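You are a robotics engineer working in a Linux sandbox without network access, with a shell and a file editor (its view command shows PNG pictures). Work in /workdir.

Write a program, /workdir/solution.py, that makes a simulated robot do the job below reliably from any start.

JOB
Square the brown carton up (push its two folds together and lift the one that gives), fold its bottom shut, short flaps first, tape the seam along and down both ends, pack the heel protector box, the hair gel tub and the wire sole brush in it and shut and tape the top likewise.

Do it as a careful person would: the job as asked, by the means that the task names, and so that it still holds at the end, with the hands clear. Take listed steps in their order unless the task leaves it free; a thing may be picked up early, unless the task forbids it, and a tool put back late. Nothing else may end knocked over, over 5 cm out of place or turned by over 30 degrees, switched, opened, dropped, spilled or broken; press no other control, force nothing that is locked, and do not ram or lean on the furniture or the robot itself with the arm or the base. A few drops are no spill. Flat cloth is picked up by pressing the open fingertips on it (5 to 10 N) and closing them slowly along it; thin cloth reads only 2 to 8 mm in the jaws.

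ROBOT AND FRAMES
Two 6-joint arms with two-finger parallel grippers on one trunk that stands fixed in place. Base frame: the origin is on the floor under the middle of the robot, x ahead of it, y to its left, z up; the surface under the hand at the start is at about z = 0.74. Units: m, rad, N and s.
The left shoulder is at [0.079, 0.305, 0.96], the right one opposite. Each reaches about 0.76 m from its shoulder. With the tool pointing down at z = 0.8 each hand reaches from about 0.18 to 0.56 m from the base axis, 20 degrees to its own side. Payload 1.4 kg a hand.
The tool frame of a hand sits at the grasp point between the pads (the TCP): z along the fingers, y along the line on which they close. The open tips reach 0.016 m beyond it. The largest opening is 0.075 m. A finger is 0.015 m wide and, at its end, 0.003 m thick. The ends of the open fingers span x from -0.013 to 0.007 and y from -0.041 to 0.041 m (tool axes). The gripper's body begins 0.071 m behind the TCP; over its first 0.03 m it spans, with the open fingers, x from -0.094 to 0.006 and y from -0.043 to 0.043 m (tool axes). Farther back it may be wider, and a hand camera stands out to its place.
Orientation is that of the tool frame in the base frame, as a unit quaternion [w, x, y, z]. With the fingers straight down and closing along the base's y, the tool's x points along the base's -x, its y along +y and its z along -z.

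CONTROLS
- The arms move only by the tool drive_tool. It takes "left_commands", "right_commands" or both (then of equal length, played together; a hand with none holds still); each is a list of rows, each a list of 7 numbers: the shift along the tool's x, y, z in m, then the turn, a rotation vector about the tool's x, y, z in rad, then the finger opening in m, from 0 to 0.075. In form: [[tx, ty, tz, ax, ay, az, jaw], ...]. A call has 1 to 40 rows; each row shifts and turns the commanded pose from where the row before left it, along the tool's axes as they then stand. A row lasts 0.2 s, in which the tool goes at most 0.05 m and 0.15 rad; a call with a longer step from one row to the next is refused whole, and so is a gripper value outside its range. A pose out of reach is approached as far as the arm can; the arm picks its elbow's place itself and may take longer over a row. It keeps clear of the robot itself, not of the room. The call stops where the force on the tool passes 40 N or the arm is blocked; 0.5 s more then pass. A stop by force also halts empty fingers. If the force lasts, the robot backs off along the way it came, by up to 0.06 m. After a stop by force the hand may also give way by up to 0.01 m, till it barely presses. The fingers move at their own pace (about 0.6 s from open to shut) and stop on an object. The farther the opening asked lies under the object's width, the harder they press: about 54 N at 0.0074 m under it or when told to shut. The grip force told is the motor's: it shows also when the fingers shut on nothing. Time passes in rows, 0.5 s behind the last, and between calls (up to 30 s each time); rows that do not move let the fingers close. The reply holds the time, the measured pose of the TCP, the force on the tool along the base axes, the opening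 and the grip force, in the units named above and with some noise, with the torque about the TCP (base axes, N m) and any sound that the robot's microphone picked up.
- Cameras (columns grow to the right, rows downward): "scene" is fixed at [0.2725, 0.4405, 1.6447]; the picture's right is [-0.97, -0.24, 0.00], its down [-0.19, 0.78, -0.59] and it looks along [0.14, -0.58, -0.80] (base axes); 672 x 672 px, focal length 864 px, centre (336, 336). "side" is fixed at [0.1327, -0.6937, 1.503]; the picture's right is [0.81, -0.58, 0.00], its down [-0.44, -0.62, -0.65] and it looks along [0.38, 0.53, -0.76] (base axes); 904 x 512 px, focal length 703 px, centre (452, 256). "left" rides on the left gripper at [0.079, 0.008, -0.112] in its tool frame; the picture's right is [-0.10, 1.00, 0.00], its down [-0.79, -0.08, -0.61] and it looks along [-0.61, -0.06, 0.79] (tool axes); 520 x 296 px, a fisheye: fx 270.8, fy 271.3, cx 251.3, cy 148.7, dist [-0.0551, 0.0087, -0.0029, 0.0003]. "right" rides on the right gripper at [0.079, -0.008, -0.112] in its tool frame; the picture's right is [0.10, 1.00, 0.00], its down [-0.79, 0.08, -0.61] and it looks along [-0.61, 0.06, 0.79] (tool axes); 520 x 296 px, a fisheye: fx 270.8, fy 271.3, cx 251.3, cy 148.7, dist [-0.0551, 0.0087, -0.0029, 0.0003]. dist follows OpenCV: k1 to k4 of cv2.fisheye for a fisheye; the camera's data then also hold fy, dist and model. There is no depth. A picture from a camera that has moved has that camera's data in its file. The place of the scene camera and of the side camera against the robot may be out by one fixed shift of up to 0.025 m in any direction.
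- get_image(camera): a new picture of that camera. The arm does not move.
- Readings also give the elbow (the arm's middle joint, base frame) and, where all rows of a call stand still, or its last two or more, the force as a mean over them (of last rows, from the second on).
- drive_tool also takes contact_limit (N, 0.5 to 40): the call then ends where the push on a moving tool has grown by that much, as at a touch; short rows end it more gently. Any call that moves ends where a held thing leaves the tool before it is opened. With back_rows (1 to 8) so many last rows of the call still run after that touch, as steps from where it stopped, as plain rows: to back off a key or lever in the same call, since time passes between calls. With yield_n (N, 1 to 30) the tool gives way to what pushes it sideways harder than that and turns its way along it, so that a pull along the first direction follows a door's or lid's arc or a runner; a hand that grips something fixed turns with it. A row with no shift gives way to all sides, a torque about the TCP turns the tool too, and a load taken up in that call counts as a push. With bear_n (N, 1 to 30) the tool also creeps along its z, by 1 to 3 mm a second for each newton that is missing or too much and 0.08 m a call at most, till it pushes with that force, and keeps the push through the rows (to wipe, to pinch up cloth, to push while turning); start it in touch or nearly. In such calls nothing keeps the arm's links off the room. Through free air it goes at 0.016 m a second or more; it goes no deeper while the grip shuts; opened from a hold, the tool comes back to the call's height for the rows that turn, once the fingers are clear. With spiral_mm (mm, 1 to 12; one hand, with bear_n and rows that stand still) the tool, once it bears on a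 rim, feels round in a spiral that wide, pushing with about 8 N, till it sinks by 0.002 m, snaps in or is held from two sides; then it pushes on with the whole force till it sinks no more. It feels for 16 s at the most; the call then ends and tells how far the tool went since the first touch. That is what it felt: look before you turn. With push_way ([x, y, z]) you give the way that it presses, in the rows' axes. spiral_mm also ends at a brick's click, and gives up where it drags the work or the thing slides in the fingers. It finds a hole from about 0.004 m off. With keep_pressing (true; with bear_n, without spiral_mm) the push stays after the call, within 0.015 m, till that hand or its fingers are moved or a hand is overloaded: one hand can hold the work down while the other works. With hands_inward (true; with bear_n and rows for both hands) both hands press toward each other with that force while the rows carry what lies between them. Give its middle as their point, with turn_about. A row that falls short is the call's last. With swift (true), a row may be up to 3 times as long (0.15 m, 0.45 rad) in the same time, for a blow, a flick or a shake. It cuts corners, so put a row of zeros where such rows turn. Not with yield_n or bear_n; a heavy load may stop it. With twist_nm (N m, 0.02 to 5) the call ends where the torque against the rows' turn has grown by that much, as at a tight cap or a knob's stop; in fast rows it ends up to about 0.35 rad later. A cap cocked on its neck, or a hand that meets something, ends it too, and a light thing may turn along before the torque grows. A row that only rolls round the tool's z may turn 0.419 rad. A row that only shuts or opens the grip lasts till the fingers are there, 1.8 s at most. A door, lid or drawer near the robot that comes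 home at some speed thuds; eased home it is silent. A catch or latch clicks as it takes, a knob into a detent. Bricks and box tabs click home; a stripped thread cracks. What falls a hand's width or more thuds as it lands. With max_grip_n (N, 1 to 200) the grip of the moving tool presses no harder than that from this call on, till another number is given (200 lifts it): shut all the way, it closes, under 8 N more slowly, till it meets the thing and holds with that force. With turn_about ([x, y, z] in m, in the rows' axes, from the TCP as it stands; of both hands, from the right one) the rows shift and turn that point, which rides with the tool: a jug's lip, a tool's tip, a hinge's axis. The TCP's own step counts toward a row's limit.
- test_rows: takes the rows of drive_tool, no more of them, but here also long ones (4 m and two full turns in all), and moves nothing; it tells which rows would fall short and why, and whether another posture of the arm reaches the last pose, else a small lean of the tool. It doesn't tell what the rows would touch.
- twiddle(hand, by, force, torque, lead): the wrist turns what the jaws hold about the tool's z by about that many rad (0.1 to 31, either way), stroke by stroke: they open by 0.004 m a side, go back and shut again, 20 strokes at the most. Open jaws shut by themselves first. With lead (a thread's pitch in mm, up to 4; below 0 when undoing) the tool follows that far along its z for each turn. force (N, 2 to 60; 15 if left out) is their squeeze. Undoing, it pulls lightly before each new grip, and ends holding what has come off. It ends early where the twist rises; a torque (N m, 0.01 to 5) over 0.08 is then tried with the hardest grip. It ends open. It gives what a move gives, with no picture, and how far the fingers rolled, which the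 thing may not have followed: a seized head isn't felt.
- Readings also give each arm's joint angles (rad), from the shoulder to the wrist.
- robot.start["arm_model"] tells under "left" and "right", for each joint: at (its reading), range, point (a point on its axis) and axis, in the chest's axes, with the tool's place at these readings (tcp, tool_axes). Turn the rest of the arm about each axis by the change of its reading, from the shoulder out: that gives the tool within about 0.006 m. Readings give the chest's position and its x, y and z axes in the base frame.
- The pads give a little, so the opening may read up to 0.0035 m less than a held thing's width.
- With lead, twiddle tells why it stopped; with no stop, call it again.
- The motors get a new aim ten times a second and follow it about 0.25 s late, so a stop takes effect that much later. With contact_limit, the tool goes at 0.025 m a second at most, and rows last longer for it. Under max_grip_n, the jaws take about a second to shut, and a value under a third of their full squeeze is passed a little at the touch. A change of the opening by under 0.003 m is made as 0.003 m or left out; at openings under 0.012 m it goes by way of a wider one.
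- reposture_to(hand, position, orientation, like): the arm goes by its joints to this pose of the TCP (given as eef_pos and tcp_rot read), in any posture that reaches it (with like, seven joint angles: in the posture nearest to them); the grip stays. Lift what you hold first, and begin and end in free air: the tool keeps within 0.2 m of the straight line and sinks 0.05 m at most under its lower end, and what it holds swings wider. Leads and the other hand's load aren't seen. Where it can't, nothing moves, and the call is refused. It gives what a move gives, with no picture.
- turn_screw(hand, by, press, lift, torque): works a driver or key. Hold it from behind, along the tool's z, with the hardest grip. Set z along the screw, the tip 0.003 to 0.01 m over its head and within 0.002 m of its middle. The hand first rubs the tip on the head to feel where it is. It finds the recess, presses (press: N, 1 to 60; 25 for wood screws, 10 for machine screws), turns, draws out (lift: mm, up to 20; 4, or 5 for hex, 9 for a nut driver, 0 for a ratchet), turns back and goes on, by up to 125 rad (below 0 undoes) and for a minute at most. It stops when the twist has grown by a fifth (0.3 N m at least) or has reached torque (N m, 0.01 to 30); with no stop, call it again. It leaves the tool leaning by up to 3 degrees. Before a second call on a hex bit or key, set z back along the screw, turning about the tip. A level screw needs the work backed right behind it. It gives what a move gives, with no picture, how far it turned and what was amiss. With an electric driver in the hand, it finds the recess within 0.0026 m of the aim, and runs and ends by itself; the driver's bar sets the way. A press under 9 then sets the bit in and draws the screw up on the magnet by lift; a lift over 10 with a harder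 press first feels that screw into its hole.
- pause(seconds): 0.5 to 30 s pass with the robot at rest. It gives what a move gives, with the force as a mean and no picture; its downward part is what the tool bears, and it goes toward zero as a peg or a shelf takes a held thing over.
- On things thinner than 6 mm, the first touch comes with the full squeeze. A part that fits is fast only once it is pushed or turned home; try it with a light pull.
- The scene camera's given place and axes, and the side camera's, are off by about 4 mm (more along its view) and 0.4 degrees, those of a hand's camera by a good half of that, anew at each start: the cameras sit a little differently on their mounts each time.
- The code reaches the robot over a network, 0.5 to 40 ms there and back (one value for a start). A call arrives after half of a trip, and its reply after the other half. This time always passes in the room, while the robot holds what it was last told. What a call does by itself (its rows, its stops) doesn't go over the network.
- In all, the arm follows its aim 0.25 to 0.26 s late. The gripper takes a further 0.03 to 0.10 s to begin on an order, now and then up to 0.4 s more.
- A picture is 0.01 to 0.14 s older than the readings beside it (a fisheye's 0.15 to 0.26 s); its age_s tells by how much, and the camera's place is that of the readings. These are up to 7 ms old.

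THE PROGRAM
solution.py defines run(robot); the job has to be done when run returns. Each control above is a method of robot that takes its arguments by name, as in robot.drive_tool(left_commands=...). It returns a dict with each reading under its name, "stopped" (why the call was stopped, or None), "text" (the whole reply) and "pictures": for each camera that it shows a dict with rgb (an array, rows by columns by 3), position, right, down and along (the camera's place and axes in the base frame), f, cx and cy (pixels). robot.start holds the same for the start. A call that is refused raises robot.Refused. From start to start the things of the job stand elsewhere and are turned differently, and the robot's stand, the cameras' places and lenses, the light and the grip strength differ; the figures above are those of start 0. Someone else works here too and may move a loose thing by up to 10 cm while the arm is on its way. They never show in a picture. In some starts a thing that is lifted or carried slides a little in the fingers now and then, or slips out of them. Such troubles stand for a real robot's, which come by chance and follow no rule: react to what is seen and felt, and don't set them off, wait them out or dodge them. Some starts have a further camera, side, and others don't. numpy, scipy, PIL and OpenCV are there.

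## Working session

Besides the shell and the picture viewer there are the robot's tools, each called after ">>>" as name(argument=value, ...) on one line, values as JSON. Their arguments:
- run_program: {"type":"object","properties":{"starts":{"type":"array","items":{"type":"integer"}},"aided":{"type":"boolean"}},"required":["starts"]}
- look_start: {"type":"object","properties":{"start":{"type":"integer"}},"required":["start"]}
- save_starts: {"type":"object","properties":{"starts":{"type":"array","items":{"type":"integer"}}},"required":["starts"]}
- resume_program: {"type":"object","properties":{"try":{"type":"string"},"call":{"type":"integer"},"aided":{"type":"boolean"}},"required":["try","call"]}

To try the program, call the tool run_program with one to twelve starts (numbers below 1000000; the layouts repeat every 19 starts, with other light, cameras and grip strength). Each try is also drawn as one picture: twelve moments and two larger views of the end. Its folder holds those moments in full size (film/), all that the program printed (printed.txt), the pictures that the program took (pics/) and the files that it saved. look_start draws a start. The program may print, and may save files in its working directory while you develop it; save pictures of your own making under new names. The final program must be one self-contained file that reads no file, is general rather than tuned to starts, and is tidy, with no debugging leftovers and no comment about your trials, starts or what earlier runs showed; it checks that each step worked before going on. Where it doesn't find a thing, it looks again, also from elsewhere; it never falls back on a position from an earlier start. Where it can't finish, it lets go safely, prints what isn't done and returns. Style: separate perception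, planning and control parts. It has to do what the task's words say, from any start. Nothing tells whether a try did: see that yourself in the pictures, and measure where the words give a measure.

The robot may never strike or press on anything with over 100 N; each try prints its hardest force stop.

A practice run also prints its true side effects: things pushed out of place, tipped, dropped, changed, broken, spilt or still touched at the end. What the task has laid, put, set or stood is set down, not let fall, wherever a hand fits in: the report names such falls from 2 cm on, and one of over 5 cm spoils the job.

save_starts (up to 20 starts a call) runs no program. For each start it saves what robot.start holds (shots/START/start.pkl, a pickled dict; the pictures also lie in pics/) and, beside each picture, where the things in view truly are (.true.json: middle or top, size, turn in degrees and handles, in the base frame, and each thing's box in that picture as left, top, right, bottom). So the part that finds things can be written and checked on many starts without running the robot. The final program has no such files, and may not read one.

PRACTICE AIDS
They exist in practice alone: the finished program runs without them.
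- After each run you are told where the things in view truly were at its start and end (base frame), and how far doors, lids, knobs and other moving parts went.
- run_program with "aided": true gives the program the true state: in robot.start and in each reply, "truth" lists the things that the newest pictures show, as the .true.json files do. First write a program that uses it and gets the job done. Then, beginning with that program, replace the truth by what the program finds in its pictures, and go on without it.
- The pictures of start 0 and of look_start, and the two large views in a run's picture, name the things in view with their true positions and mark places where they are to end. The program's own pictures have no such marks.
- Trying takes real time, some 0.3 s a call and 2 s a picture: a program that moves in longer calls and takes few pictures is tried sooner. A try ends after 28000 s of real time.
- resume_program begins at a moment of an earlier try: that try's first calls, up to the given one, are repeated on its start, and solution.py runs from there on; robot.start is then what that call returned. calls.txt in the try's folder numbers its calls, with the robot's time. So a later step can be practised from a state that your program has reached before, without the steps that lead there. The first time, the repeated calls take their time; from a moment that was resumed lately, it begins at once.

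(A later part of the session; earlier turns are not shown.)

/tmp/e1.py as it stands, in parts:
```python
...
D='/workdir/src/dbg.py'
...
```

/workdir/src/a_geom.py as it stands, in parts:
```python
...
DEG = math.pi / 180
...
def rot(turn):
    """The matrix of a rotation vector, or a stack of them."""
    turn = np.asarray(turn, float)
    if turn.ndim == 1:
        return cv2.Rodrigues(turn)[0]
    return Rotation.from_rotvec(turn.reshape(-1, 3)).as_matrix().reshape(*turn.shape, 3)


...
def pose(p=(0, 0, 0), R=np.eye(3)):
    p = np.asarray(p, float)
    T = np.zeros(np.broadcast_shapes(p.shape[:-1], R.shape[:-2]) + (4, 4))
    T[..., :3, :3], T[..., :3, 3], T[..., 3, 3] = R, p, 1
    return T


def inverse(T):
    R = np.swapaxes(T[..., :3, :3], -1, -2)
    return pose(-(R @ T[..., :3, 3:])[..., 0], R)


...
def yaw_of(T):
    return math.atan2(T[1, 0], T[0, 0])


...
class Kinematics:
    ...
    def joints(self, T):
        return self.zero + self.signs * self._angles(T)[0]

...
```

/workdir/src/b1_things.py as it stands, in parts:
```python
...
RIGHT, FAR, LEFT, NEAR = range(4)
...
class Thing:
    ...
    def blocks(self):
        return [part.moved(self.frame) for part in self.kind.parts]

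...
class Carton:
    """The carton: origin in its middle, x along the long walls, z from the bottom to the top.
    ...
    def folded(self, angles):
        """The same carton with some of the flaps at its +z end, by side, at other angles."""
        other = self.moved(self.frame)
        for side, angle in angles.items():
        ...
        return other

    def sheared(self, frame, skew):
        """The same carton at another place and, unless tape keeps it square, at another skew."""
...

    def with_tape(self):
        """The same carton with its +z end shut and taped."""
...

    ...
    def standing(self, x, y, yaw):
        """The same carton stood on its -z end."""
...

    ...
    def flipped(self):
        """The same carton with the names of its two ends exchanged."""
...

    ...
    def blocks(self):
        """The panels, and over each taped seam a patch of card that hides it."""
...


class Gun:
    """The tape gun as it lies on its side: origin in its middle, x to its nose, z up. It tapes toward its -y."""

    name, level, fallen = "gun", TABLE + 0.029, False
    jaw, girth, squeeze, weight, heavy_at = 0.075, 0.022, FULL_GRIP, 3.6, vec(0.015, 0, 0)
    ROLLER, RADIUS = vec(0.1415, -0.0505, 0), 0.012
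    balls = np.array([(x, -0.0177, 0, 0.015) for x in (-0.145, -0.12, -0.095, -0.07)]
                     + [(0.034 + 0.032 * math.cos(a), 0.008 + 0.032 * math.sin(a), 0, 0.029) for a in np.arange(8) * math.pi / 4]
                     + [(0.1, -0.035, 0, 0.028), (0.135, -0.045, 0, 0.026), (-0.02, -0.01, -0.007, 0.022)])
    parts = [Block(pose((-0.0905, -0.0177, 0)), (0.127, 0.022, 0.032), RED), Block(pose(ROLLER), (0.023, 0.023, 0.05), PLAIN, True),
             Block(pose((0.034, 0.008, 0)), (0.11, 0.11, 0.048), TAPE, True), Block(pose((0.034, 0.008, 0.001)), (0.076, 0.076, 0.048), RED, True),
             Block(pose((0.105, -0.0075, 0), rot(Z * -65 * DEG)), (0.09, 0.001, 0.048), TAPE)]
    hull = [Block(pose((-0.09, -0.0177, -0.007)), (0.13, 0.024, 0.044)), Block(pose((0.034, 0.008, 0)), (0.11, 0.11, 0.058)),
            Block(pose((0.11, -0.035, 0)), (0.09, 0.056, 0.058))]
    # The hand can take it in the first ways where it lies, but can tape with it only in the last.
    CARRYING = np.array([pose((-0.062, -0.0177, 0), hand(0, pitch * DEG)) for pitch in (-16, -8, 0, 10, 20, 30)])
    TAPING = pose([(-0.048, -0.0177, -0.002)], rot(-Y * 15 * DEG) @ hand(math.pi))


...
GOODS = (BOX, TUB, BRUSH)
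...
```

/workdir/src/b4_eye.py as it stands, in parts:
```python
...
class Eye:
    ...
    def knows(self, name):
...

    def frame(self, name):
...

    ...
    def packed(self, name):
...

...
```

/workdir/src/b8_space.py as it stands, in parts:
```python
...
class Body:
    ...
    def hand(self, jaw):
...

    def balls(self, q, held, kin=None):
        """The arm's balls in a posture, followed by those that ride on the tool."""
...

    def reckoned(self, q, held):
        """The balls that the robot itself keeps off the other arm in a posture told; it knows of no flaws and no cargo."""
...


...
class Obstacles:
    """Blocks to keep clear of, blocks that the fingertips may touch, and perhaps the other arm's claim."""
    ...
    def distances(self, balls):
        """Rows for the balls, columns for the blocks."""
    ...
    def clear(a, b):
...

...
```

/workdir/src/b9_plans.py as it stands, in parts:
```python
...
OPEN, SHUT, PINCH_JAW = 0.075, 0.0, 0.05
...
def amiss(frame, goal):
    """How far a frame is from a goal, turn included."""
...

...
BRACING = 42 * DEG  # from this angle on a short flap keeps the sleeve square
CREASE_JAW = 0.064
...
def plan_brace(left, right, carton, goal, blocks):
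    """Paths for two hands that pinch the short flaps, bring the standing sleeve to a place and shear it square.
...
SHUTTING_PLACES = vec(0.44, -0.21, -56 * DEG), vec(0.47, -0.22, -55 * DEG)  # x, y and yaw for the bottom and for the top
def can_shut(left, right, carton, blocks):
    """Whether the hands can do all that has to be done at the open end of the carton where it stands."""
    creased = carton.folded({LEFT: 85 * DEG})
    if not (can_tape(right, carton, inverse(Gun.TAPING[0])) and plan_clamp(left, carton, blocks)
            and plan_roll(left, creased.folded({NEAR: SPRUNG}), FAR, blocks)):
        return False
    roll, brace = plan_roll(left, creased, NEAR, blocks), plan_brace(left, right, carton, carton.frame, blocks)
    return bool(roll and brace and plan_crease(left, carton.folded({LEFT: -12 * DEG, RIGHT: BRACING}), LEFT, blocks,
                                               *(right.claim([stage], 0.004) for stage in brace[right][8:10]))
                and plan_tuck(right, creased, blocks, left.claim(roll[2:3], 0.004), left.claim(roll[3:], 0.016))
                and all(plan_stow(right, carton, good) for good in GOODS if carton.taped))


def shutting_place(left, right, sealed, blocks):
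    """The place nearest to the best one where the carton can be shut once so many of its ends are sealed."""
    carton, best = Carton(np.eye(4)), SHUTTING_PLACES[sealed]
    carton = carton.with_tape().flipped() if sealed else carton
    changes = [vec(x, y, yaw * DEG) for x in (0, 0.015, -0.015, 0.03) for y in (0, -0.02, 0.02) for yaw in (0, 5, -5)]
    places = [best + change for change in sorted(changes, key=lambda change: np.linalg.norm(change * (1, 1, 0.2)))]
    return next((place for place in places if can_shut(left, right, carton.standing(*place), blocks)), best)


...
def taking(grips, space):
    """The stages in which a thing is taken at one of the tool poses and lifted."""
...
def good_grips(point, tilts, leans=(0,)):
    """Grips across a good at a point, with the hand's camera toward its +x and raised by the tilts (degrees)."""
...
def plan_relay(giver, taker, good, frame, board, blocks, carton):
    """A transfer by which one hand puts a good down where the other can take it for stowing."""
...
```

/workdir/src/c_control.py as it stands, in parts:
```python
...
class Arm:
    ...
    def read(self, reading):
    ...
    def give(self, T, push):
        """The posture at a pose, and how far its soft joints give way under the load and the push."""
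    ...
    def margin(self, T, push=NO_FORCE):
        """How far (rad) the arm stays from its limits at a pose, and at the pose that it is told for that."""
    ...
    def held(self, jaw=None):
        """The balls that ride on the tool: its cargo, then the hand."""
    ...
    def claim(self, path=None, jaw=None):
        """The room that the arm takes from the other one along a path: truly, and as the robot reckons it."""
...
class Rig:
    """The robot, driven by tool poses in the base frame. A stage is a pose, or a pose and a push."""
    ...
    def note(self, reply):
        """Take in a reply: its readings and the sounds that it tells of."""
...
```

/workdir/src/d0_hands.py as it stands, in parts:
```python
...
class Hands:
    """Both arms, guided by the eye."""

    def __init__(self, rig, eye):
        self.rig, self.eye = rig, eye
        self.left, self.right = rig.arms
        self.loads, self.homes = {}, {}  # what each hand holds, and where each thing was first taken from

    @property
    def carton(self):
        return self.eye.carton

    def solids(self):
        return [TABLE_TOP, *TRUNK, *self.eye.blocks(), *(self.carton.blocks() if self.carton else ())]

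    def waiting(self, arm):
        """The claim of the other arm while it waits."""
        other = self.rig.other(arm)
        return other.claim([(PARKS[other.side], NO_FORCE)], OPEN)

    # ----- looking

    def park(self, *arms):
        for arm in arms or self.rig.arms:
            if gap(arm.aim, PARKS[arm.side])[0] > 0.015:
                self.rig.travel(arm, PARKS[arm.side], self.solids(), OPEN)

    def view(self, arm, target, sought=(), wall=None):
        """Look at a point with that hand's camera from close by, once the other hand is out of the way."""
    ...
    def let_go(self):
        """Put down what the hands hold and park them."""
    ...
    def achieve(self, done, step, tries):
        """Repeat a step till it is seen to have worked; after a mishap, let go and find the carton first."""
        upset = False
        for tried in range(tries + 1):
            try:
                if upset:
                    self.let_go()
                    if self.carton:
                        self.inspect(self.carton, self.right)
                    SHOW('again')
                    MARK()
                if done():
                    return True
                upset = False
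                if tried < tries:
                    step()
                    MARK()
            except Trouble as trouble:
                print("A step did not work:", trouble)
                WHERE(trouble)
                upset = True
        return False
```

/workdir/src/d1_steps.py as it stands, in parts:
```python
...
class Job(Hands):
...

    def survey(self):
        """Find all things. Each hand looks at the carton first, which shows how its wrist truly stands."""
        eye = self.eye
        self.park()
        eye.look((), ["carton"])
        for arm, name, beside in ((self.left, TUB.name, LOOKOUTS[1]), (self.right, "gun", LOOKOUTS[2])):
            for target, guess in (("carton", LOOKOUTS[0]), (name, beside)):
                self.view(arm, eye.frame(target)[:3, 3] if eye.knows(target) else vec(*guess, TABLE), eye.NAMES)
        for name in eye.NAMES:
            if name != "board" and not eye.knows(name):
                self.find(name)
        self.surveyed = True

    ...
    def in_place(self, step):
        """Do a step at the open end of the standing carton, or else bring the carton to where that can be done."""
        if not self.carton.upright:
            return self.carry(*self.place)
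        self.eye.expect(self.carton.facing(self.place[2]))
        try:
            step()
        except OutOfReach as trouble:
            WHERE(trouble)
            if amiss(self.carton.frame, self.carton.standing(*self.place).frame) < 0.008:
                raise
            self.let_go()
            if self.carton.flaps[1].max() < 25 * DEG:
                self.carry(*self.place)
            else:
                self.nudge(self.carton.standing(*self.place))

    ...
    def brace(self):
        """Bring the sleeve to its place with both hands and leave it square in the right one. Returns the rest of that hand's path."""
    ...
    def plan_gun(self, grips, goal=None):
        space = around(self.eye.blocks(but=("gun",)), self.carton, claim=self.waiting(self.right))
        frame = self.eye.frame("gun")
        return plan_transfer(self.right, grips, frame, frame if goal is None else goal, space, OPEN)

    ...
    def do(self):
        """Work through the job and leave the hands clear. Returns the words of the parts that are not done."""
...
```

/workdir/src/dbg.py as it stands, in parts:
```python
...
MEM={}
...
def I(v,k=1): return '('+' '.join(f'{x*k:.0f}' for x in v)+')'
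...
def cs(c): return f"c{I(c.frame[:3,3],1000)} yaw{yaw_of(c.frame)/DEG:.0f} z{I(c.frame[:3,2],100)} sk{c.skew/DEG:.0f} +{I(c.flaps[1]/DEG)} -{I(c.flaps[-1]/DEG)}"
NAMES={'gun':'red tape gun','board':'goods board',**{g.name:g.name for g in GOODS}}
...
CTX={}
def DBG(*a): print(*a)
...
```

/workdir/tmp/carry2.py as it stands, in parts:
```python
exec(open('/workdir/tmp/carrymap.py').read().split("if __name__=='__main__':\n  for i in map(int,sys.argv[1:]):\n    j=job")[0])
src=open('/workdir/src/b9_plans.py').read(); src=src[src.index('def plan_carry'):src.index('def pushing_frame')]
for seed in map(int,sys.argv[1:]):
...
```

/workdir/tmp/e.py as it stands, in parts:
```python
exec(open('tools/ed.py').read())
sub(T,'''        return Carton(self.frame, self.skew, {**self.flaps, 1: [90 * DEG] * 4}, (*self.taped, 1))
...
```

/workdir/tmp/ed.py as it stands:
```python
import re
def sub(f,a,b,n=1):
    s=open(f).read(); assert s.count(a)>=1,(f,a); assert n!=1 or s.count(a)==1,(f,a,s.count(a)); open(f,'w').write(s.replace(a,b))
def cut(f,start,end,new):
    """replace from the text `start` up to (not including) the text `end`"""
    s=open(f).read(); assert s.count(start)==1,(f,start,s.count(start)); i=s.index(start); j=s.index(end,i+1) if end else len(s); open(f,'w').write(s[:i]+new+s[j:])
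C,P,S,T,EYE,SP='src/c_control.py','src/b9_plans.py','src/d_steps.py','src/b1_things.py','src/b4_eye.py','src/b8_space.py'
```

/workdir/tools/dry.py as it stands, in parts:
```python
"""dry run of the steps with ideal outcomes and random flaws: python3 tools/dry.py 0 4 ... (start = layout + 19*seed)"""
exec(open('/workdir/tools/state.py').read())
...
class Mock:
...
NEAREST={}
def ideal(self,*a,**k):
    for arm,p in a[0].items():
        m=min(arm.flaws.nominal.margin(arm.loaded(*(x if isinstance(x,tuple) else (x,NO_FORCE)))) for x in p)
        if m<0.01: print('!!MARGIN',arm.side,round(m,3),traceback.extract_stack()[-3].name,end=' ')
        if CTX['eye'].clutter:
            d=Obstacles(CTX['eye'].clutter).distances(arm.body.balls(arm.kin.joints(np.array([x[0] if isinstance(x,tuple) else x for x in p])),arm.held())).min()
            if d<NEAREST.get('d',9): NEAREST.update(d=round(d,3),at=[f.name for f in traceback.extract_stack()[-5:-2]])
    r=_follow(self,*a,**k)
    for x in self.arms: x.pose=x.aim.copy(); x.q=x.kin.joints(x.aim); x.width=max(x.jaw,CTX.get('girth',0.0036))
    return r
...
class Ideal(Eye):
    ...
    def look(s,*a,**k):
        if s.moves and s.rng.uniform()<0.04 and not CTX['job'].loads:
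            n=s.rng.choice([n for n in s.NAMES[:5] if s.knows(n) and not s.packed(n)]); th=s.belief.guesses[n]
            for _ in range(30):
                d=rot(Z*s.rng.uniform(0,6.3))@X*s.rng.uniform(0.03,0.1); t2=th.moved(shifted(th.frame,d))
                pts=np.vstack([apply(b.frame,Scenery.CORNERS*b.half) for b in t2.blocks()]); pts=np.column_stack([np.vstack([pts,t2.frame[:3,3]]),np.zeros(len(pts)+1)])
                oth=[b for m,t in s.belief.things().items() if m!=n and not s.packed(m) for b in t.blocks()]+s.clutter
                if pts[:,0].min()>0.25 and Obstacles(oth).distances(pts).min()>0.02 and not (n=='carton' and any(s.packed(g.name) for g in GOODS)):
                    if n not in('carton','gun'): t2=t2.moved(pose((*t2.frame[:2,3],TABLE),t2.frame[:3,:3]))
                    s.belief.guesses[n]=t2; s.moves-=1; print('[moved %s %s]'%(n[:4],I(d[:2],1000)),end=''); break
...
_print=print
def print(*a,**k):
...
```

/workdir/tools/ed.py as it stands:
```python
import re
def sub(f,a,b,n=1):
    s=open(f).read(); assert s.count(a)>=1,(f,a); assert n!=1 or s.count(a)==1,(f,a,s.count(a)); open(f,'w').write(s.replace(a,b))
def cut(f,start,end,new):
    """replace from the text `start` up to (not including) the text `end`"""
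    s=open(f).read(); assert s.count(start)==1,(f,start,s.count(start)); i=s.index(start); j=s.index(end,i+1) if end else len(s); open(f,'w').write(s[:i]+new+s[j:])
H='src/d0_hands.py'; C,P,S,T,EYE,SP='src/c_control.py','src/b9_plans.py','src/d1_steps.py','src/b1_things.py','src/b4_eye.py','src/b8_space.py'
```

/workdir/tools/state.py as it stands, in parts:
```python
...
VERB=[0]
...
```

```bash
cd /workdir && python3 - <<'EOF'
exec(open('tools/ed.py').read())
sub(T,"    CARRYING = np.array([pose((-0.062, -0.0177, 0), hand(0, pitch * DEG)) for pitch in (-16, -8, 0, 10, 20, 30)])",
"""    CARRYING = np.array([pose((-0.062, -0.0177, 0), rot(X * lean * DEG) @ hand(0, pitch * DEG))
                         for pitch in (-16, -8, 0, 10, 20, 30) for lean in (0, -7, 7, -14, 14)])""")
sub(S,"frame if goal is None else goal, space, OPEN)","frame if goal is None else goal, space, OPEN, 15 * np.abs(grips[:, 2, 1]))")
s=open('tools/dry.py').read()
s=s.replace("if pts[:,0].min()>0.25 and Obst","if oth and pts[:,0].min()>0.25 and pts[:,1].min()>-0.8 and Obst")
s=s.replace("""            d=Obstacles(CTX['eye'].clutter).distances(arm.body.balls(arm.kin.joints(np.array([x[0] if isinstance(x,tuple) else x for x in p])),arm.held())).min()
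            if d<NEAREST.get('d',9): NEAREST.update(d=round(d,3),at=[f.name for f in traceback.extract_stack()[-5:-2]])""",
"""            B=arm.body.balls(arm.kin.joints(np.array([x[0] if isinstance(x,tuple) else x for x in p])),arm.held()); D=Obstacles(CTX['eye'].clutter).distances(B); d=D.min(); w=np.unravel_index(D.argmin(),D.shape)
            if d<NEAREST.get('d',9): NEAREST.update(d=float(round(d,3)),at='>'.join(f.name for f in traceback.extract_stack()[-6:-2]),ball=arm.side+I(B[w[:2]],1000),t=round(self.robot.t))""")
open('tools/dry.py','w').write(s)
EOF
(timeout 570 python3 tools/dry.py 24 62 59 61 65 68 69 70 71 72 73 74 75 > tmp/d1.txt 2>&1 &  timeout 570 python3 tools/dry.py $(seq 76 88) > tmp/d2.txt 2>&1; wait); cat tmp/d1.txt tmp/d2.txt | cut -c1-200 | grep -v "^A step"
```

```text
24 (-1 -1 -1) (-6 2 1) [relay wire][] 378 calls 645 s; cpu 22 {'d': -0.022, 'at': 'find>view>park>travel', 'ball': 'left(595 31 907 18)', 't': 310}
62 (-1 -2 -1) (2 1 -4) [moved gun (53 -30)][relay wire][] 378 calls 648 s; cpu 25 {'d': -0.022, 'at': 'find>view>park>travel', 'ball': 'left(595 33 908 18)', 't': 310}
59 (-0 -2 -1) (2 -1 -1) [moved wire (67 2)][moved gun (40 -53)][relay heel][relay hair]   @t435.2000000000001 pack>relay>first_plan no hand can take the wire sole brush
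   @t452.2000000000001 pack>relay>first_plan no hand can take the wire sole brush
   @t469.6000000000001 pack>relay>first_plan no hand can take the wire sole brush
   @t486.80000000000007 pack>relay>first_plan no hand can take the wire sole brush
   @t486.80000000000007 pack>relay>first_plan no hand can take the wire sole brush
   @t493.80000000000007 pack>relay>first_plan no hand can take the wire sole brush
   @t493.80000000000007 pack>relay>first_plan no hand can take the wire sole brush
GIVEN UP
61 (-4 -4 2) (2 -2 0) [moved gun (70 39)][moved gun (-44 29)][relay heel][] 384 calls 651 s; cpu 26 
65 (-5 -1 -2) (0 -1 2) [moved cart (24 -19)][relay heel][moved gun (71 -16)][relay hair][relay wire][] 400 calls 668 s; cpu 27 
68 (0 3 2) (1 3 -1) [relay heel][moved wire (33 -5)][] 375 calls 640 s; cpu 27 
69 (-3 -4 3) (1 1 -0) [relay heel][relay wire][] 388 calls 647 s; cpu 26 
70 (-1 3 -4) (2 -2 4) [relay wire][moved gun (63 77)][] 378 calls 637 s; cpu 26 
71 (-0 1 1) (-3 2 2) [relay heel][relay wire][moved gun (89 -42)][] 388 calls 649 s; cpu 30 
72 (-5 -3 -2) (0 -1 1) [moved wire (-65 22)][moved heel (73 -55)]   @t332.9000000000001 pack>relay>first_plan no hand can take the heel protector box
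   @t332.9000000000001 pack>relay>first_plan no hand can take the heel protector box
   @t339.9000000000001 pack>relay>first_plan no hand can take the heel protector box
   @t339.9000000000001 pack>relay>first_plan no hand can take the heel protector box
   @t346.5000000000001 pack>relay>first_plan no hand can take the heel protector box
   @t346.5000000000001 pack>relay>first_plan no hand can take the heel protector box
   @t353.10000000000014 pack>relay>first_plan no hand can take the heel protector box
GIVEN UP
73 (1 1 -5) (-3 1 1) [relay heel][relay hair][relay wire][] 400 calls 670 s; cpu 26 
74 (-1 -2 -1) (1 0 -2) [moved gun (86 37)][relay heel][moved wire (65 -67)][relay hair][relay wire][] 399 calls 669 s; cpu 34 {'d': -0.023, 'at': 'shut>tape>put>travel', 'ball': 'right(615 -348 958 26
75 (1 1 0) (3 3 2) [moved gun (21 40)][relay heel][moved gun (48 -79)][] 386 calls 642 s; cpu 26 
76 (2 2 -4) (-1 -1 1) [moved gun (20 58)][] 371 calls 624 s; cpu 27 {'d': 0.016, 'at': 'shut>tape>approach>travel', 'ball': 'right(605 -424 907 29)', 't': 529}
77 (-5 1 -0) (-0 -3 -2) [moved gun (80 -31)][relay heel][moved gun (78 -18)][relay hair][relay wire][] 410 calls 693 s; cpu 30 
78 (-3 2 -1) (0 3 0) [relay heel][relay hair][relay wire][] 404 calls 685 s; cpu 29 
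79 (-2 3 0) (6 -4 -5) [relay heel][] 376 calls 641 s; cpu 26 
80 (-4 -3 6) (4 -1 4)    @t141.2000000000001 shut>crease_left_flap>approach the hands cannot get there
   @t141.2000000000001 shut>crease_left_flap>approach the hands cannot get there
   @t167.80000000000007 shut>crease_left_flap>approach the hands cannot get there
   @t167.80000000000007 shut>crease_left_flap>approach the hands cannot get there
   @t194.40000000000003 shut>crease_left_flap>approach the hands cannot get there
   @t194.40000000000003 shut>crease_left_flap>approach the hands cannot get there
   @t221.0 shut>crease_left_flap>approach the hands cannot get there
GIVEN UP
81 (2 3 0) (-2 -0 1) [moved gun (52 85)][moved gun (32 19)][relay wire][] 378 calls 631 s; cpu 26 {'d': -0.028, 'at': 'find>view>park>travel', 'ball': 'left(603 35 894 18)', 't': 305}
82 (-3 -1 -2) (-0 0 2) [moved gun (44 44)]A step did not work: the gun is not where it was
   @t19.1 move_gun>take>take 
[moved heel (86 40)][relay heel][] 383 calls 655 s; cpu 24 
83 (1 -2 3) (2 -1 1) [moved gun (47 -84)][moved gun (39 37)][relay wire][] 378 calls 629 s; cpu 27 
84 (3 -3 -0) (-2 2 5) [relay heel][relay hair][moved wire (-60 77)][relay wire][] 400 calls 680 s; cpu 30 
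85 (-3 -0 1) (-1 0 3) [relay heel][relay wire][] 388 calls 652 s; cpu 25 
86 (2 -2 1) (-3 0 1) [moved gun (33 5)]A step did not work: the gun is not where it was
   @t19.299999999999997 move_gun>take>take 
[relay heel][moved gun (76 -50)][relay wire][] 405 calls 681 s; cpu 27 
87 (5 -2 -1) (-4 -2 -3) [moved hair (-58 32)][moved gun (4 -46)][relay heel][] 386 calls 645 s; cpu 24 
88 (1 -1 2) (-0 -1 3) [relay heel][moved gun (6 -49)][moved wire (59 -1)]A step did not work: the wire sole brush is not where it was
   @t404.4 pack>take>take 
[relay wire][] 395 calls 667 s; cpu 27 
```

```bash
cd /workdir && cat > tmp/fz.py <<'EOF'
import sys; ids=list(map(int,sys.argv[1:])); sys.argv=sys.argv[:1]
exec(open('/workdir/tools/dry.py').read().split("if __name__")[0])
def until(i):
    r=Mock(i%19); rig=Rig(r); eye=Ideal(rig,i); MEM.clear(); j=Job(rig,eye); CTX.update(rig=rig,eye=eye,job=j,woes=0,most=0)
    try: j.do()
    except SystemExit: pass
    return j
for i in ids:
    j=until(i); e=j.eye; VERB[0]=1
    print('\n',i,cs(j.carton)[:70],j.places,{n[:4]:(I(e.frame(n)[:3,3],1000),round(yaw_of(e.frame(n))/DEG)) for n in e.NAMES[2:] if e.knows(n)})
    if j.sealed:
        g=next(g for g in GOODS if not j.packed(g.name))
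        for a in j.rig.arms:
            f=e.frame(g.name); grips = (g.alike[::max(1, len(g.alike) // 8), None] @ good_grips(g.grip * Z, range(-40, 41, 10), range(-20, 21, 10))).reshape(-1, 4, 4)
            print(a.side,'grips',(np.min([a.kin.margin(s.poses) for s in taking(f @ grips, None)], 0) > 0.05).sum(),bool(plan_relay(a,j.right,g,f,e.board,e.blocks(but=(g.name,'board')),j.carton)))
    else:
        print(can_shut(j.left,j.right,Carton(np.eye(4)).standing(*j.place),e.blocks()))
    VERB[0]=0
EOF
python3 tmp/fz.py 59 72 80 2>&1 | cut -c1-260; sed -n '/^def plan_crease/,/^def plan_tuck/p' src/b9_plans.py | cut -c1-180
```

```text
[moved wire (67 2)][moved gun (40 -53)][relay heel][relay hair]   @t435.2000000000001 pack>relay>first_plan no hand can take the wire sole brush

 59 c(474 -214 792) yaw-52 z(0 0 100) sk-3 +(0 0 0 0) -(90 90 90 90) {0: array([ 0.44  , -0.21  , -0.9774]), 1: array([ 0.47  , -0.22  , -0.9599])} {'heel': ('(451 -212 744)', 128), 'hair': ('(498 -274 744)', -52), 'wire': ('(723 200 740)', -99), 'boar': ('(57
left grips 0 False
right grips 0 False
[moved wire (-65 22)][moved heel (73 -55)]   @t332.9000000000001 pack>relay>first_plan no hand can take the heel protector box

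 72 c(472 -218 792) yaw-54 z(0 0 100) sk-3 +(0 0 0 0) -(90 90 90 90) {0: array([ 0.44  , -0.21  , -0.9774]), 1: array([ 0.47  , -0.22  , -0.9599])} {'heel': ('(641 120 740)', 72), 'hair': ('(475 141 744)', 69), 'wire': ('(351 229 740)', 66), 'boar': ('(492 177
left grips 0 False
right grips 0 False
   @t141.2000000000001 shut>crease_left_flap>approach the hands cannot get there

 80 c(440 -210 854) yaw-56 z(0 0 100) sk3 +(42 0 0 0) -(0 0 0 0) {0: array([ 0.44  , -0.21  , -0.9774])} {'heel': ('(325 152 744)', -167), 'hair': ('(402 89 744)', -170), 'wire': ('(377 4 744)', -173), 'boar': ('(362 85 740)', -170)}
True
def plan_crease(arm, carton, side, blocks, early, late):
    """A path for open fingers that fold a short flap in and then pinch it against its wall, so that it stays down.

    One finger leads the flap and the other ends up outside the wall. The claims of the other arm are given for the time
    till the flap is level and for the time after.
    """
    wall, f = carton.wall(side), carton.frame[:3, 1]
    out = wall[:3, 1]
    turns = np.array([rot(out * pitch) @ rot(np.cross(Z, out) * lean) @ axes(-Z, out * sign) for sign in (1, -1)
                      for pitch in np.arange(-50, 51, 5) * DEG for lean in np.arange(5, 26, 5) * DEG])
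    aside, turns = each(np.arange(-0.02, 0.031, 0.01), turns)
    inward = -turns[:, :, 1] * np.sign(turns[:, :, 1] @ out)[:, None]

    def stage(angle, point, finger, claim):
        state = carton.folded({side: angle})
        poses = pose(point + np.outer(aside, f) - inward * finger - turns @ TIP, turns)
        return Stage(poses, around(blocks, state, [(side, 1)], claim))

    angles = np.linspace(min(carton.flaps[1][side], 90 * DEG), 90 * DEG, 6)
    stages = [stage(a, apply(carton.flap(side, 1, a), (0, Carton.CARD + off, 0.05)), CREASE_JAW / 2 + 0.004, early)
              for a, off in zip([angles[0], *angles], [0.016] + [0] * 6)]
    for angle, depth in ((110, 0.025), (130, 0.046), (130, -0.08)):
        stages.append(stage(angle * DEG, apply(wall, (0, -0.011, Carton.HINGE[0] - depth)), 0.0, late))
    stages.insert(0, Stage(shifted(stages[0].poses, Z * 0.03 + out * 0.01), stages[0].space))
    return choose(arm, stages, CREASE_JAW, 10 * np.abs(aside) + 2 * np.abs(inward[:, 2] - 0.25), -0.006)


def plan_tuck(arm, carton, blocks, early, late):
```

```bash
cd /workdir && cat > tmp/fz2.py <<'EOF'
import sys; ids=list(map(int,sys.argv[1:])); sys.argv=sys.argv[:1]
exec(open('/workdir/tools/dry.py').read().split("if __name__")[0])
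_pc=plan_crease
def plan_crease(arm,*a):
    VERB[0]=1; arm.note=None; p=_pc(arm,*a); VERB[0]=0; _print('crease',cs(a[0])[:62],bool(p),arm.note); return p
for i in ids:
    r=Mock(i%19); rig=Rig(r); eye=Ideal(rig,i); MEM.clear(); j=Job(rig,eye); CTX.update(rig=rig,eye=eye,job=j,woes=0,most=0,upto=4)
    try: j.do()
    except SystemExit: pass
EOF
python3 tmp/fz2.py 80 23 24 25 2>&1 | cut -c1-200; sed -n '/^def plan_brace/,/^def plan_crease/p' src/b9_plans.py | cut -c1-180
```

```text
crease c(440 -210 854) yaw-56 z(0 0 100) sk0 +(42 0 -12 0) -(0 0 0 0) True (0.26, -0.003, -0.0006)
left
 z (35 -28 -89) x (-84 -51 -17) rooms (63 40 30 22 11 1 -5 -7 -6 -8 54) ball,block 14 15 (-8)
crease c(440 -210 854) yaw-56 z(0 0 100) sk3 +(42 0 0 0) -(0 0 0 0) False (0.6, -0.0548, -0.0083)
   @t141.2000000000001 shut>crease_left_flap>approach the hands cannot get there
crease c(440 -210 854) yaw-56 z(0 0 100) sk0 +(42 0 -12 0) -(0 0 0 0) True (0.21, 0.0069, 0.0069)
crease c(440 -210 854) yaw-56 z(0 0 100) sk3 +(42 0 0 0) -(0 0 0 0) True (0.17, 0.0069, 0.0085)
crease c(440 -210 854) yaw-56 z(0 0 100) sk0 +(42 0 -12 0) -(0 0 0 0) True (0.37, 0.0063, 0.007)
crease c(441 -210 854) yaw-58 z(0 0 100) sk3 +(42 0 0 0) -(0 0 0 0) True (0.27, 0.007, 0.0074)
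crease c(440 -210 854) yaw-56 z(0 0 100) sk0 +(42 0 -12 0) -(0 0 0 0) True (0.2, 0.0069, 0.0069)
crease c(440 -210 854) yaw-56 z(0 0 100) sk3 +(42 0 0 0) -(0 0 0 0) True (0.09, 0.0069, 0.008)
def plan_brace(left, right, carton, goal, blocks):
    """Paths for two hands that pinch the short flaps, bring the standing sleeve to a place and shear it square.

    The right one then turns its flap part way in, where it keeps the sleeve square, and later lets it come back. It
    slants far to the near side, to leave room for the other one.
    """
    halfway = carton.sheared(shifted(blend(carton.frame, goal, 0.5), Z * 0.003), carton.skew / 2)
    sheared, square = carton.sheared(shifted(goal, Z * 0.002), -7 * DEG), carton.sheared(goal, 0)
    if not passes(carton, [halfway.frame, goal], blocks):
        return None

    def stages(side, pinch, bend, then, claims):
        angle = carton.flaps[1][side] + bend
        moments = [(halfway, angle, 0, 0), (sheared, angle, 0, 0), (square, angle, 0, 2), *((square, *moment) for moment in then)]
        moments = [(carton, poses, 0) for poses in closing_in(carton, side, pinch, bend)] + [
            (state, state.flap(side, 1, angle) @ shifted(pinch, Z * back), push) for state, angle, back, push in moments]
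        return [at_flap(state, side, poses, blocks, claim, push) for (state, poses, push), claim in zip(moments, claims)]

    first = carton.flaps[1][RIGHT]
    then = [(a, 0, 2) for a in np.linspace(first, max(first, BRACING), 4)[1:]] + [(15 * DEG, *rest) for rest in ((0, 4), (0, 0), (0.05, 0))]
    choices = stages(RIGHT, pinches([0.025 * np.sign(carton.flap(RIGHT, 1)[:3, 0] @ carton.frame[:3, 1])], Carton.WIDTH)[1], 0, then, [None] * 12)
    brace = choose(right, choices, 0.02, 10 * np.abs(choices[5].poses[:, :3, 2] @ goal[:3, 1] - 0.8))
    if brace is None:
        return None
    claims, (along, pinch) = [right.claim([stage], 0.004) for stage in brace[:9] + brace[8:9]], pinches((-0.02, 0, 0.02), Carton.WIDTH)
    for angle in (-24 * DEG, -32 * DEG):
        then = [(angle, 0, 2)] * 3 + [(angle, 0.04, 0)]
        hold = choose(left, stages(LEFT, pinch, angle - carton.flaps[1][LEFT], then, claims), PINCH_JAW, 5 * np.abs(along) + np.abs(pinch[:, 0, 2]))
        if hold:
            return {left: hold, right: brace}
    return None


def plan_crease(arm, carton, side, blocks, early, late):
```

```bash
cd /workdir && python3 - <<'EOF'
exec(open('tools/ed.py').read())
cut(S,"    @property\n    def place(self):","    def survey(self):",'''    @property
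    def place(self):
        """Where the open end of the carton is worked on."""
        if self.sealed not in self.places:
            self.change_place()
        return self.places[self.sealed][-1]

    def change_place(self):
        tried, blocks = self.places.setdefault(self.sealed, []), self.eye.blocks(but=[good.name for good in GOODS if self.sealed])
        tried.append(shutting_place(self.left, self.right, self.sealed, blocks, tried))
        DBG('place', I(tried[-1] * (1000, 1000, 1 / DEG)))

''')
sub(S,'''            if amiss(self.carton.frame, self.carton.standing(*self.place).frame) < 0.008:
                raise
            self.let_go()
''','''            self.let_go()
            if amiss(self.carton.frame, self.carton.standing(*self.place).frame) < 0.012:
                print("The carton has to stand elsewhere:", trouble)
                self.change_place()
''')
cut(P,"def shutting_place(","\n\n# ====",'''def shutting_place(left, right, sealed, blocks, tried):
    """The place nearest to the best one, apart from those tried, where the carton can be shut once so many of its ends are sealed."""
    carton, best = Carton(np.eye(4)), SHUTTING_PLACES[sealed]
    carton = carton.with_tape().flipped() if sealed else carton

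    def away(place, others):
        return min((np.linalg.norm((place - other) * (1, 1, 0.2)) for other in others), default=1.0)

    places = [best + (x, y, yaw * DEG) for x in (0, 0.015, -0.015, 0.03) for y in (0, -0.02, 0.02) for yaw in (0, 5, -5)]
    places = sorted(places, key=lambda place: (away(place, tried) < 0.022, away(place, [best])))
    return next((place for place in places if can_shut(left, right, carton.standing(*place), blocks)), places[0])
''')
sub(P,"def plan_crease(arm, carton, side, blocks, early, late):","def plan_crease(arm, carton, side, blocks, early, late, least=-0.006):")
sub(P,"2 * np.abs(inward[:, 2] - 0.25), -0.006)","2 * np.abs(inward[:, 2] - 0.25), least)")
sub(P,"for stage in brace[right][8:10]))","for stage in brace[right][8:10]), 0.003)")
sub(P,"range(-40, 41, 10), range(-20, 21, 10))","range(-40, 41, 10), range(-30, 31, 10))")
EOF
sed -n '/^def can_shut/,/^STOWING/p' src/b9_plans.py | tail -22 | head -8; (timeout 570 python3 tools/dry.py 80 72 $(seq 89 103) > tmp/d1.txt 2>&1 &  timeout 570 python3 tools/dry.py $(seq 104 120) > tmp/d2.txt 2>&1; wait); cat tmp/d1.txt tmp/d2.txt | grep -v "^A step" | sed 's/\[relay [a-z]*\]//g; s/calls.*cpu/cpu/' | cut -c1-170
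```

```text
                and plan_tuck(right, creased, blocks, left.claim(roll[2:3], 0.004), left.claim(roll[3:], 0.016))
                and all(plan_stow(right, carton, good) for good in GOODS if carton.taped))


def shutting_place(left, right, sealed, blocks, tried):
    """The place nearest to the best one, apart from those tried, where the carton can be shut once so many of its ends are sealed."""
    carton, best = Carton(np.eye(4)), SHUTTING_PLACES[sealed]
    carton = carton.with_tape().flipped() if sealed else carton
```

```bash
cd /workdir; ps aux | grep dry.py | grep -v grep | head; cat tmp/d1.txt tmp/d2.txt | grep -v "^A step" | sed 's/\[relay [a-z]*\]//g; s/calls.*cpu/cpu/' | cut -c1-170; grep -n "def change_place" -A4 src/d1_steps.py; grep -n "def shutting_place" -A12 src/b9_plans.py | cut -c1-170
```

```text
34:    def change_place(self):
35-        tried, blocks = self.places.setdefault(self.sealed, []), self.eye.blocks(but=[good.name for good in GOODS if self.sealed])
36-        tried.append(shutting_place(self.left, self.right, self.sealed, blocks, tried))
37-        DBG('place', I(tried[-1] * (1000, 1000, 1 / DEG)))
38-
510:def shutting_place(left, right, sealed, blocks, tried):
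511-    """The place nearest to the best one, apart from those tried, where the carton can be shut once so many of its ends are sealed."""
512-    carton, best = Carton(np.eye(4)), SHUTTING_PLACES[sealed]
513-    carton = carton.with_tape().flipped() if sealed else carton
514-
515-    def away(place, others):
516-        return min((np.linalg.norm((place - other) * (1, 1, 0.2)) for other in others), default=1.0)
517-
518-    places = [best + (x, y, yaw * DEG) for x in (0, 0.015, -0.015, 0.03) for y in (0, -0.02, 0.02) for yaw in (0, 5, -5)]
519-    places = sorted(places, key=lambda place: (away(place, tried) < 0.022, away(place, [best])))
520-    return next((place for place in places if can_shut(left, right, carton.standing(*place), blocks)), places[0])
521-
522-
```

```bash
cd /workdir && (timeout 200 python3 -u tools/dry.py 80 72 89 90 91 > tmp/d1.txt 2>&1 &  timeout 200 python3 -u tools/dry.py 104 105 106 107 108 > tmp/d2.txt 2>&1; wait); cat tmp/d1.txt tmp/d2.txt | grep -v "^A step" | sed 's/\[relay [a-z]*\]//g; s/calls.*cpu/cpu/' | cut -c1-170
```

```text
80 (-4 -3 6) (4 -1 4)    @t141.2000000000001 shut>crease_left_flap>approach the hands cannot get there
The carton has to stand elsewhere: the hands cannot get there
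   @t176.60000000000002 shut>crease_left_flap>approach the hands cannot get there
[moved heel (-25 89)]   @t212.59999999999994 shut>crease_left_flap>approach the hands cannot get there
The carton has to stand elsewhere: the hands cannot get there
   @t223.69999999999993 nudge>first_plan no hand can push the carton on
[moved gun (77 -53)][] 456 cpu 66 
72 (-5 -3 -2) (0 -1 1) [moved wire (-65 22)][moved heel (73 -55)][] 388 cpu 27 
89 (1 2 1) (-2 -0 3) [moved heel (-99 6)][moved gun (57 28)][] 377 cpu 24 
90 (2 -1 0) (-2 -4 1) [moved wire (22 -66)][moved gun (12 -55)][] 390 cpu 53 
91 (-2 1 -1) (2 2 1) [moved hair (-48 -78)][moved wire (-97 -9)][] 388 cpu 25 
104 (-0 0 0) (-2 1 4) [] 376 cpu 26 
105 (-0 -1 3) (3 0 -3) [moved wire (22 -84)][moved gun (12 56)][] 388 cpu 27 
106 (-1 2 -4) (-1 -0 1) [moved hair (38 -2)][] 388 cpu 26 
107 (6 -3 2) (1 -1 2)    @t119.00000000000007 shut>crease_left_flap>approach the hands cannot get there
The carton has to stand elsewhere: the hands cannot get there
   @t153.99999999999997 shut>crease_left_flap>approach the hands cannot get there
The carton has to stand elsewhere: the hands cannot get there
   @t192.5999999999999 shut>crease_left_flap>approach the hands cannot get there
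The carton has to stand elsewhere: the hands cannot get there
   @t226.59999999999985 shut>crease_left_flap>approach the hands cannot get there
The carton has to stand elsewhere: the hands cannot get there
[moved wire (-39 -57)][moved gun (38 29)][] 472 cpu 113 
108 (-4 2 3) (1 6 0) [moved gun (69 -32)]
```

```bash
cd /workdir && cat > tmp/fz2.py <<'EOF'
import sys; ids=list(map(int,sys.argv[1:])); sys.argv=sys.argv[:1]
exec(open('/workdir/tools/dry.py').read().split("if __name__")[0])
for i in ids:
    r=Mock(i%19); rig=Rig(r); eye=Ideal(rig,i); L,R=rig.arms; bl=eye.blocks()
    c=Carton(np.eye(4)).standing(*SHUTTING_PLACES[0]); b=plan_brace(L,R,c,c.frame,bl); nb=R.note
    T=inverse(c.frame)@b[R][8][0]; out=[]
    for lf in (-12,0):
        st_=c.sheared(c.frame,3*DEG*(lf==0)).folded({LEFT:lf*DEG,RIGHT:BRACING})
        for cl in ([R.claim([s],0.004) for s in b[R][8:10]],[None,None]):
            L.note=None; p=plan_crease(L,st_,LEFT,bl,*cl,-0.03); U=inverse(c.frame)@p[8][0]; out.append((L.note[:2],I(U[:3,2],100),I(U[:3,0],100)))
    _print(i,I(L.flaws.numbers[3:6]/DEG),I(R.flaws.numbers[3:6]/DEG),'R z',I(T[:3,2],100),'x',I(T[:3,0],100),nb); _print('    ',*out)
EOF
python3 tmp/fz2.py 80 107 23 24 25 0 2>&1 | sed "s/'//g" | cut -c1-260
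```

```text
80 (-4 -3 6) (4 -1 4) R z (43 77 -48) x (51 -64 -57) (0.64, 0.0137, 0.016)
     ((0.26, -0.003), (42 -69 -58), (0 64 -77)) ((0.31, 0.007), (42 38 -82), (0 -91 -42)) ((0.27, -0.0099), (43 21 -88), (-5 -96 -26)) ((0.35, 0.0085), (38 65 -66), (-4 -71 -71))
107 (6 -3 2) (1 -1 2) R z (43 77 -48) x (51 -64 -57) (0.71, 0.0137, 0.0159)
     ((0.52, -0.0073), (42 -58 -69), (0 77 -64)) ((0.37, 0.0089), (34 66 -66), (0 -71 -71)) ((0.43, -0.0075), (39 -60 -69), (4 76 -64)) ((0.36, 0.0099), (37 52 -77), (-4 -82 -57))
23 (-7 1 -5) (-2 0 -3) R z (43 77 -48) x (51 -64 -57) (0.7, 0.0137, 0.016)
     ((0.21, 0.0069), (42 -31 -85), (0 94 -34)) ((0.35, 0.0089), (34 66 -66), (0 -71 -71)) ((0.17, 0.0069), (41 -33 -85), (5 94 -34)) ((0.29, 0.0099), (37 52 -77), (-4 -82 -57))
24 (-1 -1 -1) (-6 2 1) R z (43 77 -48) x (51 -64 -57) (0.79, 0.0137, 0.016)
     ((0.37, 0.0063), (42 -38 -82), (0 91 -42)) ((0.31, 0.0089), (34 54 -77), (0 -82 -57)) ((0.32, 0.0066), (40 -40 -82), (5 91 -42)) ((0.32, 0.0094), (37 45 -81), (-5 -86 -50))
25 (-7 0 2) (-1 2 0) R z (43 77 -48) x (51 -64 -57) (0.71, 0.0137, 0.016)
     ((0.2, 0.0069), (42 -58 -69), (0 77 -64)) ((0.32, 0.0089), (34 66 -66), (0 -71 -71)) ((0.09, 0.0069), (40 -40 -82), (5 91 -42)) ((0.35, 0.0105), (37 59 -72), (-4 -76 -64))
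0 (0 0 0) (0 0 0) R z (43 77 -48) x (51 -64 -57) (0.69, 0.0136, 0.0159)
     ((0.42, 0.0064), (42 -52 -74), (0 82 -57)) ((0.28, 0.0089), (34 47 -81), (-0 -87 -50)) ((0.34, 0.0063), (39 -54 -74), (4 82 -57)) ((0.29, 0.0089), (36 38 -85), (-5 -91 -42))
```

```bash
cd /workdir && sed -n 1,60p src/b8_space.py | cut -c1-190; sed -n '/^def pinches/,/^def plan_carry/p' src/b9_plans.py | cut -c1-180
```

```text
# =============================================================================
# Planning: the room that the arms need
# =============================================================================

class Body:
    """The links and the hand of one arm as balls: rows of x, y, z and radius."""

    UPRIGHT = vec(0, 0, math.pi / 2, 0, math.pi / 2, 0)
    # Link, and the ball's place ahead of and above the shoulder in the upright posture.
    LINKS = [(0, -0.02, -0.055, 0.06), (0, 0, 0, 0.05), (1, 0, 0.09, 0.04), (1, 0, 0.18, 0.04), (1, 0, 0.264, 0.052), (2, 0.05, 0.315, 0.048),
             (2, 0.11, 0.324, 0.036), (2, 0.155, 0.324, 0.036), (2, 0.2, 0.324, 0.036), (2, 0.245, 0.324, 0.046),
             (3, 0.315, 0.372, 0.038), (4, 0.319, 0.324, 0.038)]
    PALM = ([(-0.044, 0, -0.128, 0.033), (0.08, 0, -0.114, 0.018), (0.045, 0, -0.12, 0.008), (0.015, 0, -0.125, 0.008)]
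            + [(x, y, -0.084, 0.019) for x in (-0.077, -0.044, -0.011) for y in (-0.026, 0, 0.026)]
            + [(-0.088, y, -0.076, 0.009) for y in (-0.037, -0.012, 0.012, 0.037)])
    FINGER = np.array([(-0.003, 0.002, 0.011, 0.005), (-0.0035, 0.0025, 0.0055, 0.006), (-0.004, 0.003, 0.0, 0.007),
                       (-0.006, 0.004, -0.0075, 0.008), (-0.008, 0.005, -0.015, 0.009), (-0.0085, 0.006, -0.024, 0.01),
                       (-0.009, 0.007, -0.033, 0.011), (-0.026, 0.007, -0.036, 0.011), (-0.0105, 0.008, -0.045, 0.012),
                       (-0.012, 0.009, -0.056, 0.013), (-0.04, 0.009, -0.056, 0.013), (-0.068, 0.009, -0.06, 0.013)])
    FIXED = 2  # so many of the first balls stay where they are
    ENDS = 14  # so many of the last balls are the slim ends of the two fingers
    # The robot keeps its links and its hand so much farther from the other arm.
    GUARD = vec(*[0.008] * 10, 0.026, 0.01), np.full(len(PALM) + 2 * len(FINGER), -0.005)

    def __init__(self, kin):
        self.kin = self.nominal = kin
        back = [inverse(T) for T in kin.frames(self.UPRIGHT)]
        shoulder = apply(inverse(back[0]), kin.points[1])
        self.owner = [link[0] for link in self.LINKS]
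        self.centres = np.array([(*apply(back[i], shoulder + vec(x, 0, z)), 1) for i, x, z, _ in self.LINKS])
        self.radii = [link[3] for link in self.LINKS]

    def hand(self, jaw):
        fingers = np.stack([(self.FINGER + vec(0, jaw / 2, 0, 0)) * vec(1, s, 1, 1) for s in (1, -1)], 1)
        return np.vstack([self.PALM, fingers[::-1].reshape(-1, 4)])

    def balls(self, q, held, kin=None):
        """The arm's balls in a posture, followed by those that ride on the tool."""
        frames = (kin or self.kin).frames(q)
        links = (frames[..., self.owner, :, :] @ self.centres[:, :, None])[..., 0]
        links[..., 3] = self.radii
        return np.concatenate([links, placed(frames[..., -1, :, :] @ self.kin.home, held)], -2)

    def reckoned(self, q, held):
        """The balls that the robot itself keeps off the other arm in a posture told; it knows of no flaws and no cargo."""
        links, hand = self.GUARD
        balls = self.balls(q, held, self.nominal)
        balls[..., 3] += np.concatenate([links, np.full(len(held) - len(hand), -1), hand])
        return balls


def placed(T, balls):
    balls = np.asarray(balls, float).reshape(-1, 4)
    centres = apply(T, balls[:, :3])
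    return np.concatenate([centres, np.broadcast_to(balls[:, 3:], centres.shape[:-1] + (1,))], -1)


def apart(a, b):
def pinches(offsets, span):
    """Ways to pinch a flap over its free edge that leave room for the palm, in the flap's frame, and how far along the edge each is."""
    slants = np.arange(-75, 76, 5) * DEG
    inward = np.outer(np.sin(slants), X) - np.outer(np.cos(slants), Z)
    along, turns = each(offsets, np.concatenate([axes(inward, Y), axes(inward, -Y)]))
    poses = pose(np.outer(along, X) + vec(0, Carton.CARD / 2, 0.048), turns)
    palm = apply(poses, np.linspace((-0.094, 0, -0.071), (0.006, 0, -0.071), 11))
    clear = ((palm[..., 2] > Carton.FLAP + 0.008) | (np.abs(palm[..., 0]) > span / 2 + 0.005)).all(1)
    return along[clear], poses[clear]


def at_flap(carton, side, poses, blocks, claim, push=0.0):
    """A stage at which the fingers hold a flap, or are about to."""
    solid = [panel for key, panel in carton.panels().items() if key != (side, 1)]
    return Stage(poses, around(blocks + solid, claim=claim), -Z * push)


def closing_in(carton, side, pinch, bend):
    """Tool poses on the way to a pinch that bends a flap: back from its edge, astride of that, and where the fingers shut."""
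    bent = carton.flap(side, 1, carton.flaps[1][side] + bend)
    astride = bent @ pose(Y * 0.052 * math.sin(bend)) @ pinch
    return astride @ pose(-Z * 0.05), astride, bent @ pinch


def plan_carry(arm, carton, goal, blocks, claim):
```

```bash
cd /workdir && cat > tmp/fz2.py <<'EOF'
import sys; ids=list(map(int,sys.argv[1:])); sys.argv=sys.argv[:1]
exec(open('/workdir/tools/dry.py').read().split("if __name__")[0])
src=open('/workdir/src/b9_plans.py').read(); a=src.index('def plan_brace'); src=src[a:src.index('def plan_crease')]
for i in ids:
  r=Mock(i%19); rig=Rig(r); eye=Ideal(rig,i); L,R=rig.arms; bl=eye.blocks(); _print(i,I(L.flaws.numbers[3:6]/DEG),I(R.flaws.numbers[3:6]/DEG))
  for slant in (0.7,0.8,0.87,0.93):
    exec(src.replace('- 0.8))','- %s))'%slant))
    c=Carton(np.eye(4)).standing(*SHUTTING_PLACES[0]); b=plan_brace(L,R,c,c.frame,bl); nb=R.note
    if not b: _print('  none',slant); continue
    T=inverse(c.frame)@b[R][8][0]
    st_=c.sheared(c.frame,1*DEG).folded({LEFT:-8*DEG,RIGHT:BRACING}); cl=[R.claim([s],0.004) for s in b[R][8:10]]
    p=plan_crease(L,st_,LEFT,bl,*cl,-0.03); U=inverse(c.frame)@p[8][0]; best=(9,)
    for k,s in enumerate(p):
        q,g=L.give(*s); held=L.held(CREASE_JAW)
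        for w,B in enumerate((L.body.balls(q,held),L.body.reckoned(q+g,held))):
            C_=cl[k>7][w]; D=np.linalg.norm(B[:,None,:3]-C_[None,:,:3],axis=2)-B[:,None,3]-C_[None,:,3]
            best=min(best,(round(float(D.min()-0.006),4),k,w,*map(int,np.unravel_index(D.argmin(),D.shape))))
    _print('  ',slant,'R z',I(T[:3,2],100),'x',I(T[:3,0],100),nb[:2],'L',L.note[:2],I(U[:3,2],100),I(U[:3,0],100),'arm gap',best)
EOF
python3 tmp/fz2.py 80 107 0 2>&1 | sed "s/'//g" | cut -c1-260
```

```text
80 (-4 -3 6) (4 -1 4)
   0.7 R z (47 71 -53) x (47 -71 -53) (0.72, 0.016) L (0.1, 0.0003) (41 -65 -64) (1 71 -71) arm gap (0.0003, 6, 1, 31, 18)
   0.8 R z (43 77 -48) x (51 -64 -57) (0.64, 0.0137) L (0.1, -0.0006) (41 -59 -69) (1 77 -64) arm gap (-0.0006, 6, 1, 31, 28)
   0.87 R z (33 87 -37) x (58 -50 -64) (0.52, 0.0037) L (0.26, -0.0002) (43 23 -88) (-2 -97 -26) arm gap (0.001, 7, 1, 10, 10)
   0.93 R z (33 87 -37) x (58 -50 -64) (0.52, 0.0037) L (0.26, -0.0002) (43 23 -88) (-2 -97 -26) arm gap (0.001, 7, 1, 10, 10)
107 (6 -3 2) (1 -1 2)
   0.7 R z (47 71 -53) x (47 -71 -53) (0.78, 0.0159) L (0.51, -0.0105) (41 -65 -64) (1 71 -71) arm gap (-0.0105, 5, 1, 29, 10)
   0.8 R z (43 77 -48) x (51 -64 -57) (0.71, 0.0137) L (0.49, -0.0074) (41 -59 -69) (1 77 -64) arm gap (-0.0074, 5, 1, 29, 10)
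   0.87 R z (33 87 -37) x (58 -50 -64) (0.58, 0.0037) L (0.58, 0.0022) (41 -65 -64) (1 71 -71) arm gap (0.0027, 6, 1, 29, 10)
   0.93 R z (33 87 -37) x (58 -50 -64) (0.58, 0.0037) L (0.58, 0.0022) (41 -65 -64) (1 71 -71) arm gap (0.0027, 6, 1, 29, 10)
0 (0 0 0) (0 0 0)
   0.7 R z (47 71 -53) x (47 -71 -53) (0.76, 0.0159) L (0.43, 0.0023) (41 -65 -64) (1 71 -71) arm gap (0.0087, 7, 1, 10, 10)
   0.8 R z (43 77 -48) x (51 -64 -57) (0.69, 0.0136) L (0.4, 0.0064) (41 -53 -74) (1 82 -57) arm gap (0.011, 7, 1, 10, 10)
   0.87 R z (33 87 -37) x (58 -50 -64) (0.57, 0.0038) L (0.38, 0.0069) (42 -39 -82) (2 91 -42) arm gap (0.0174, 7, 0, 31, 28)
   0.93 R z (33 87 -37) x (58 -50 -64) (0.57, 0.0038) L (0.38, 0.0069) (42 -39 -82) (2 91 -42) arm gap (0.0174, 7, 0, 31, 28)
```

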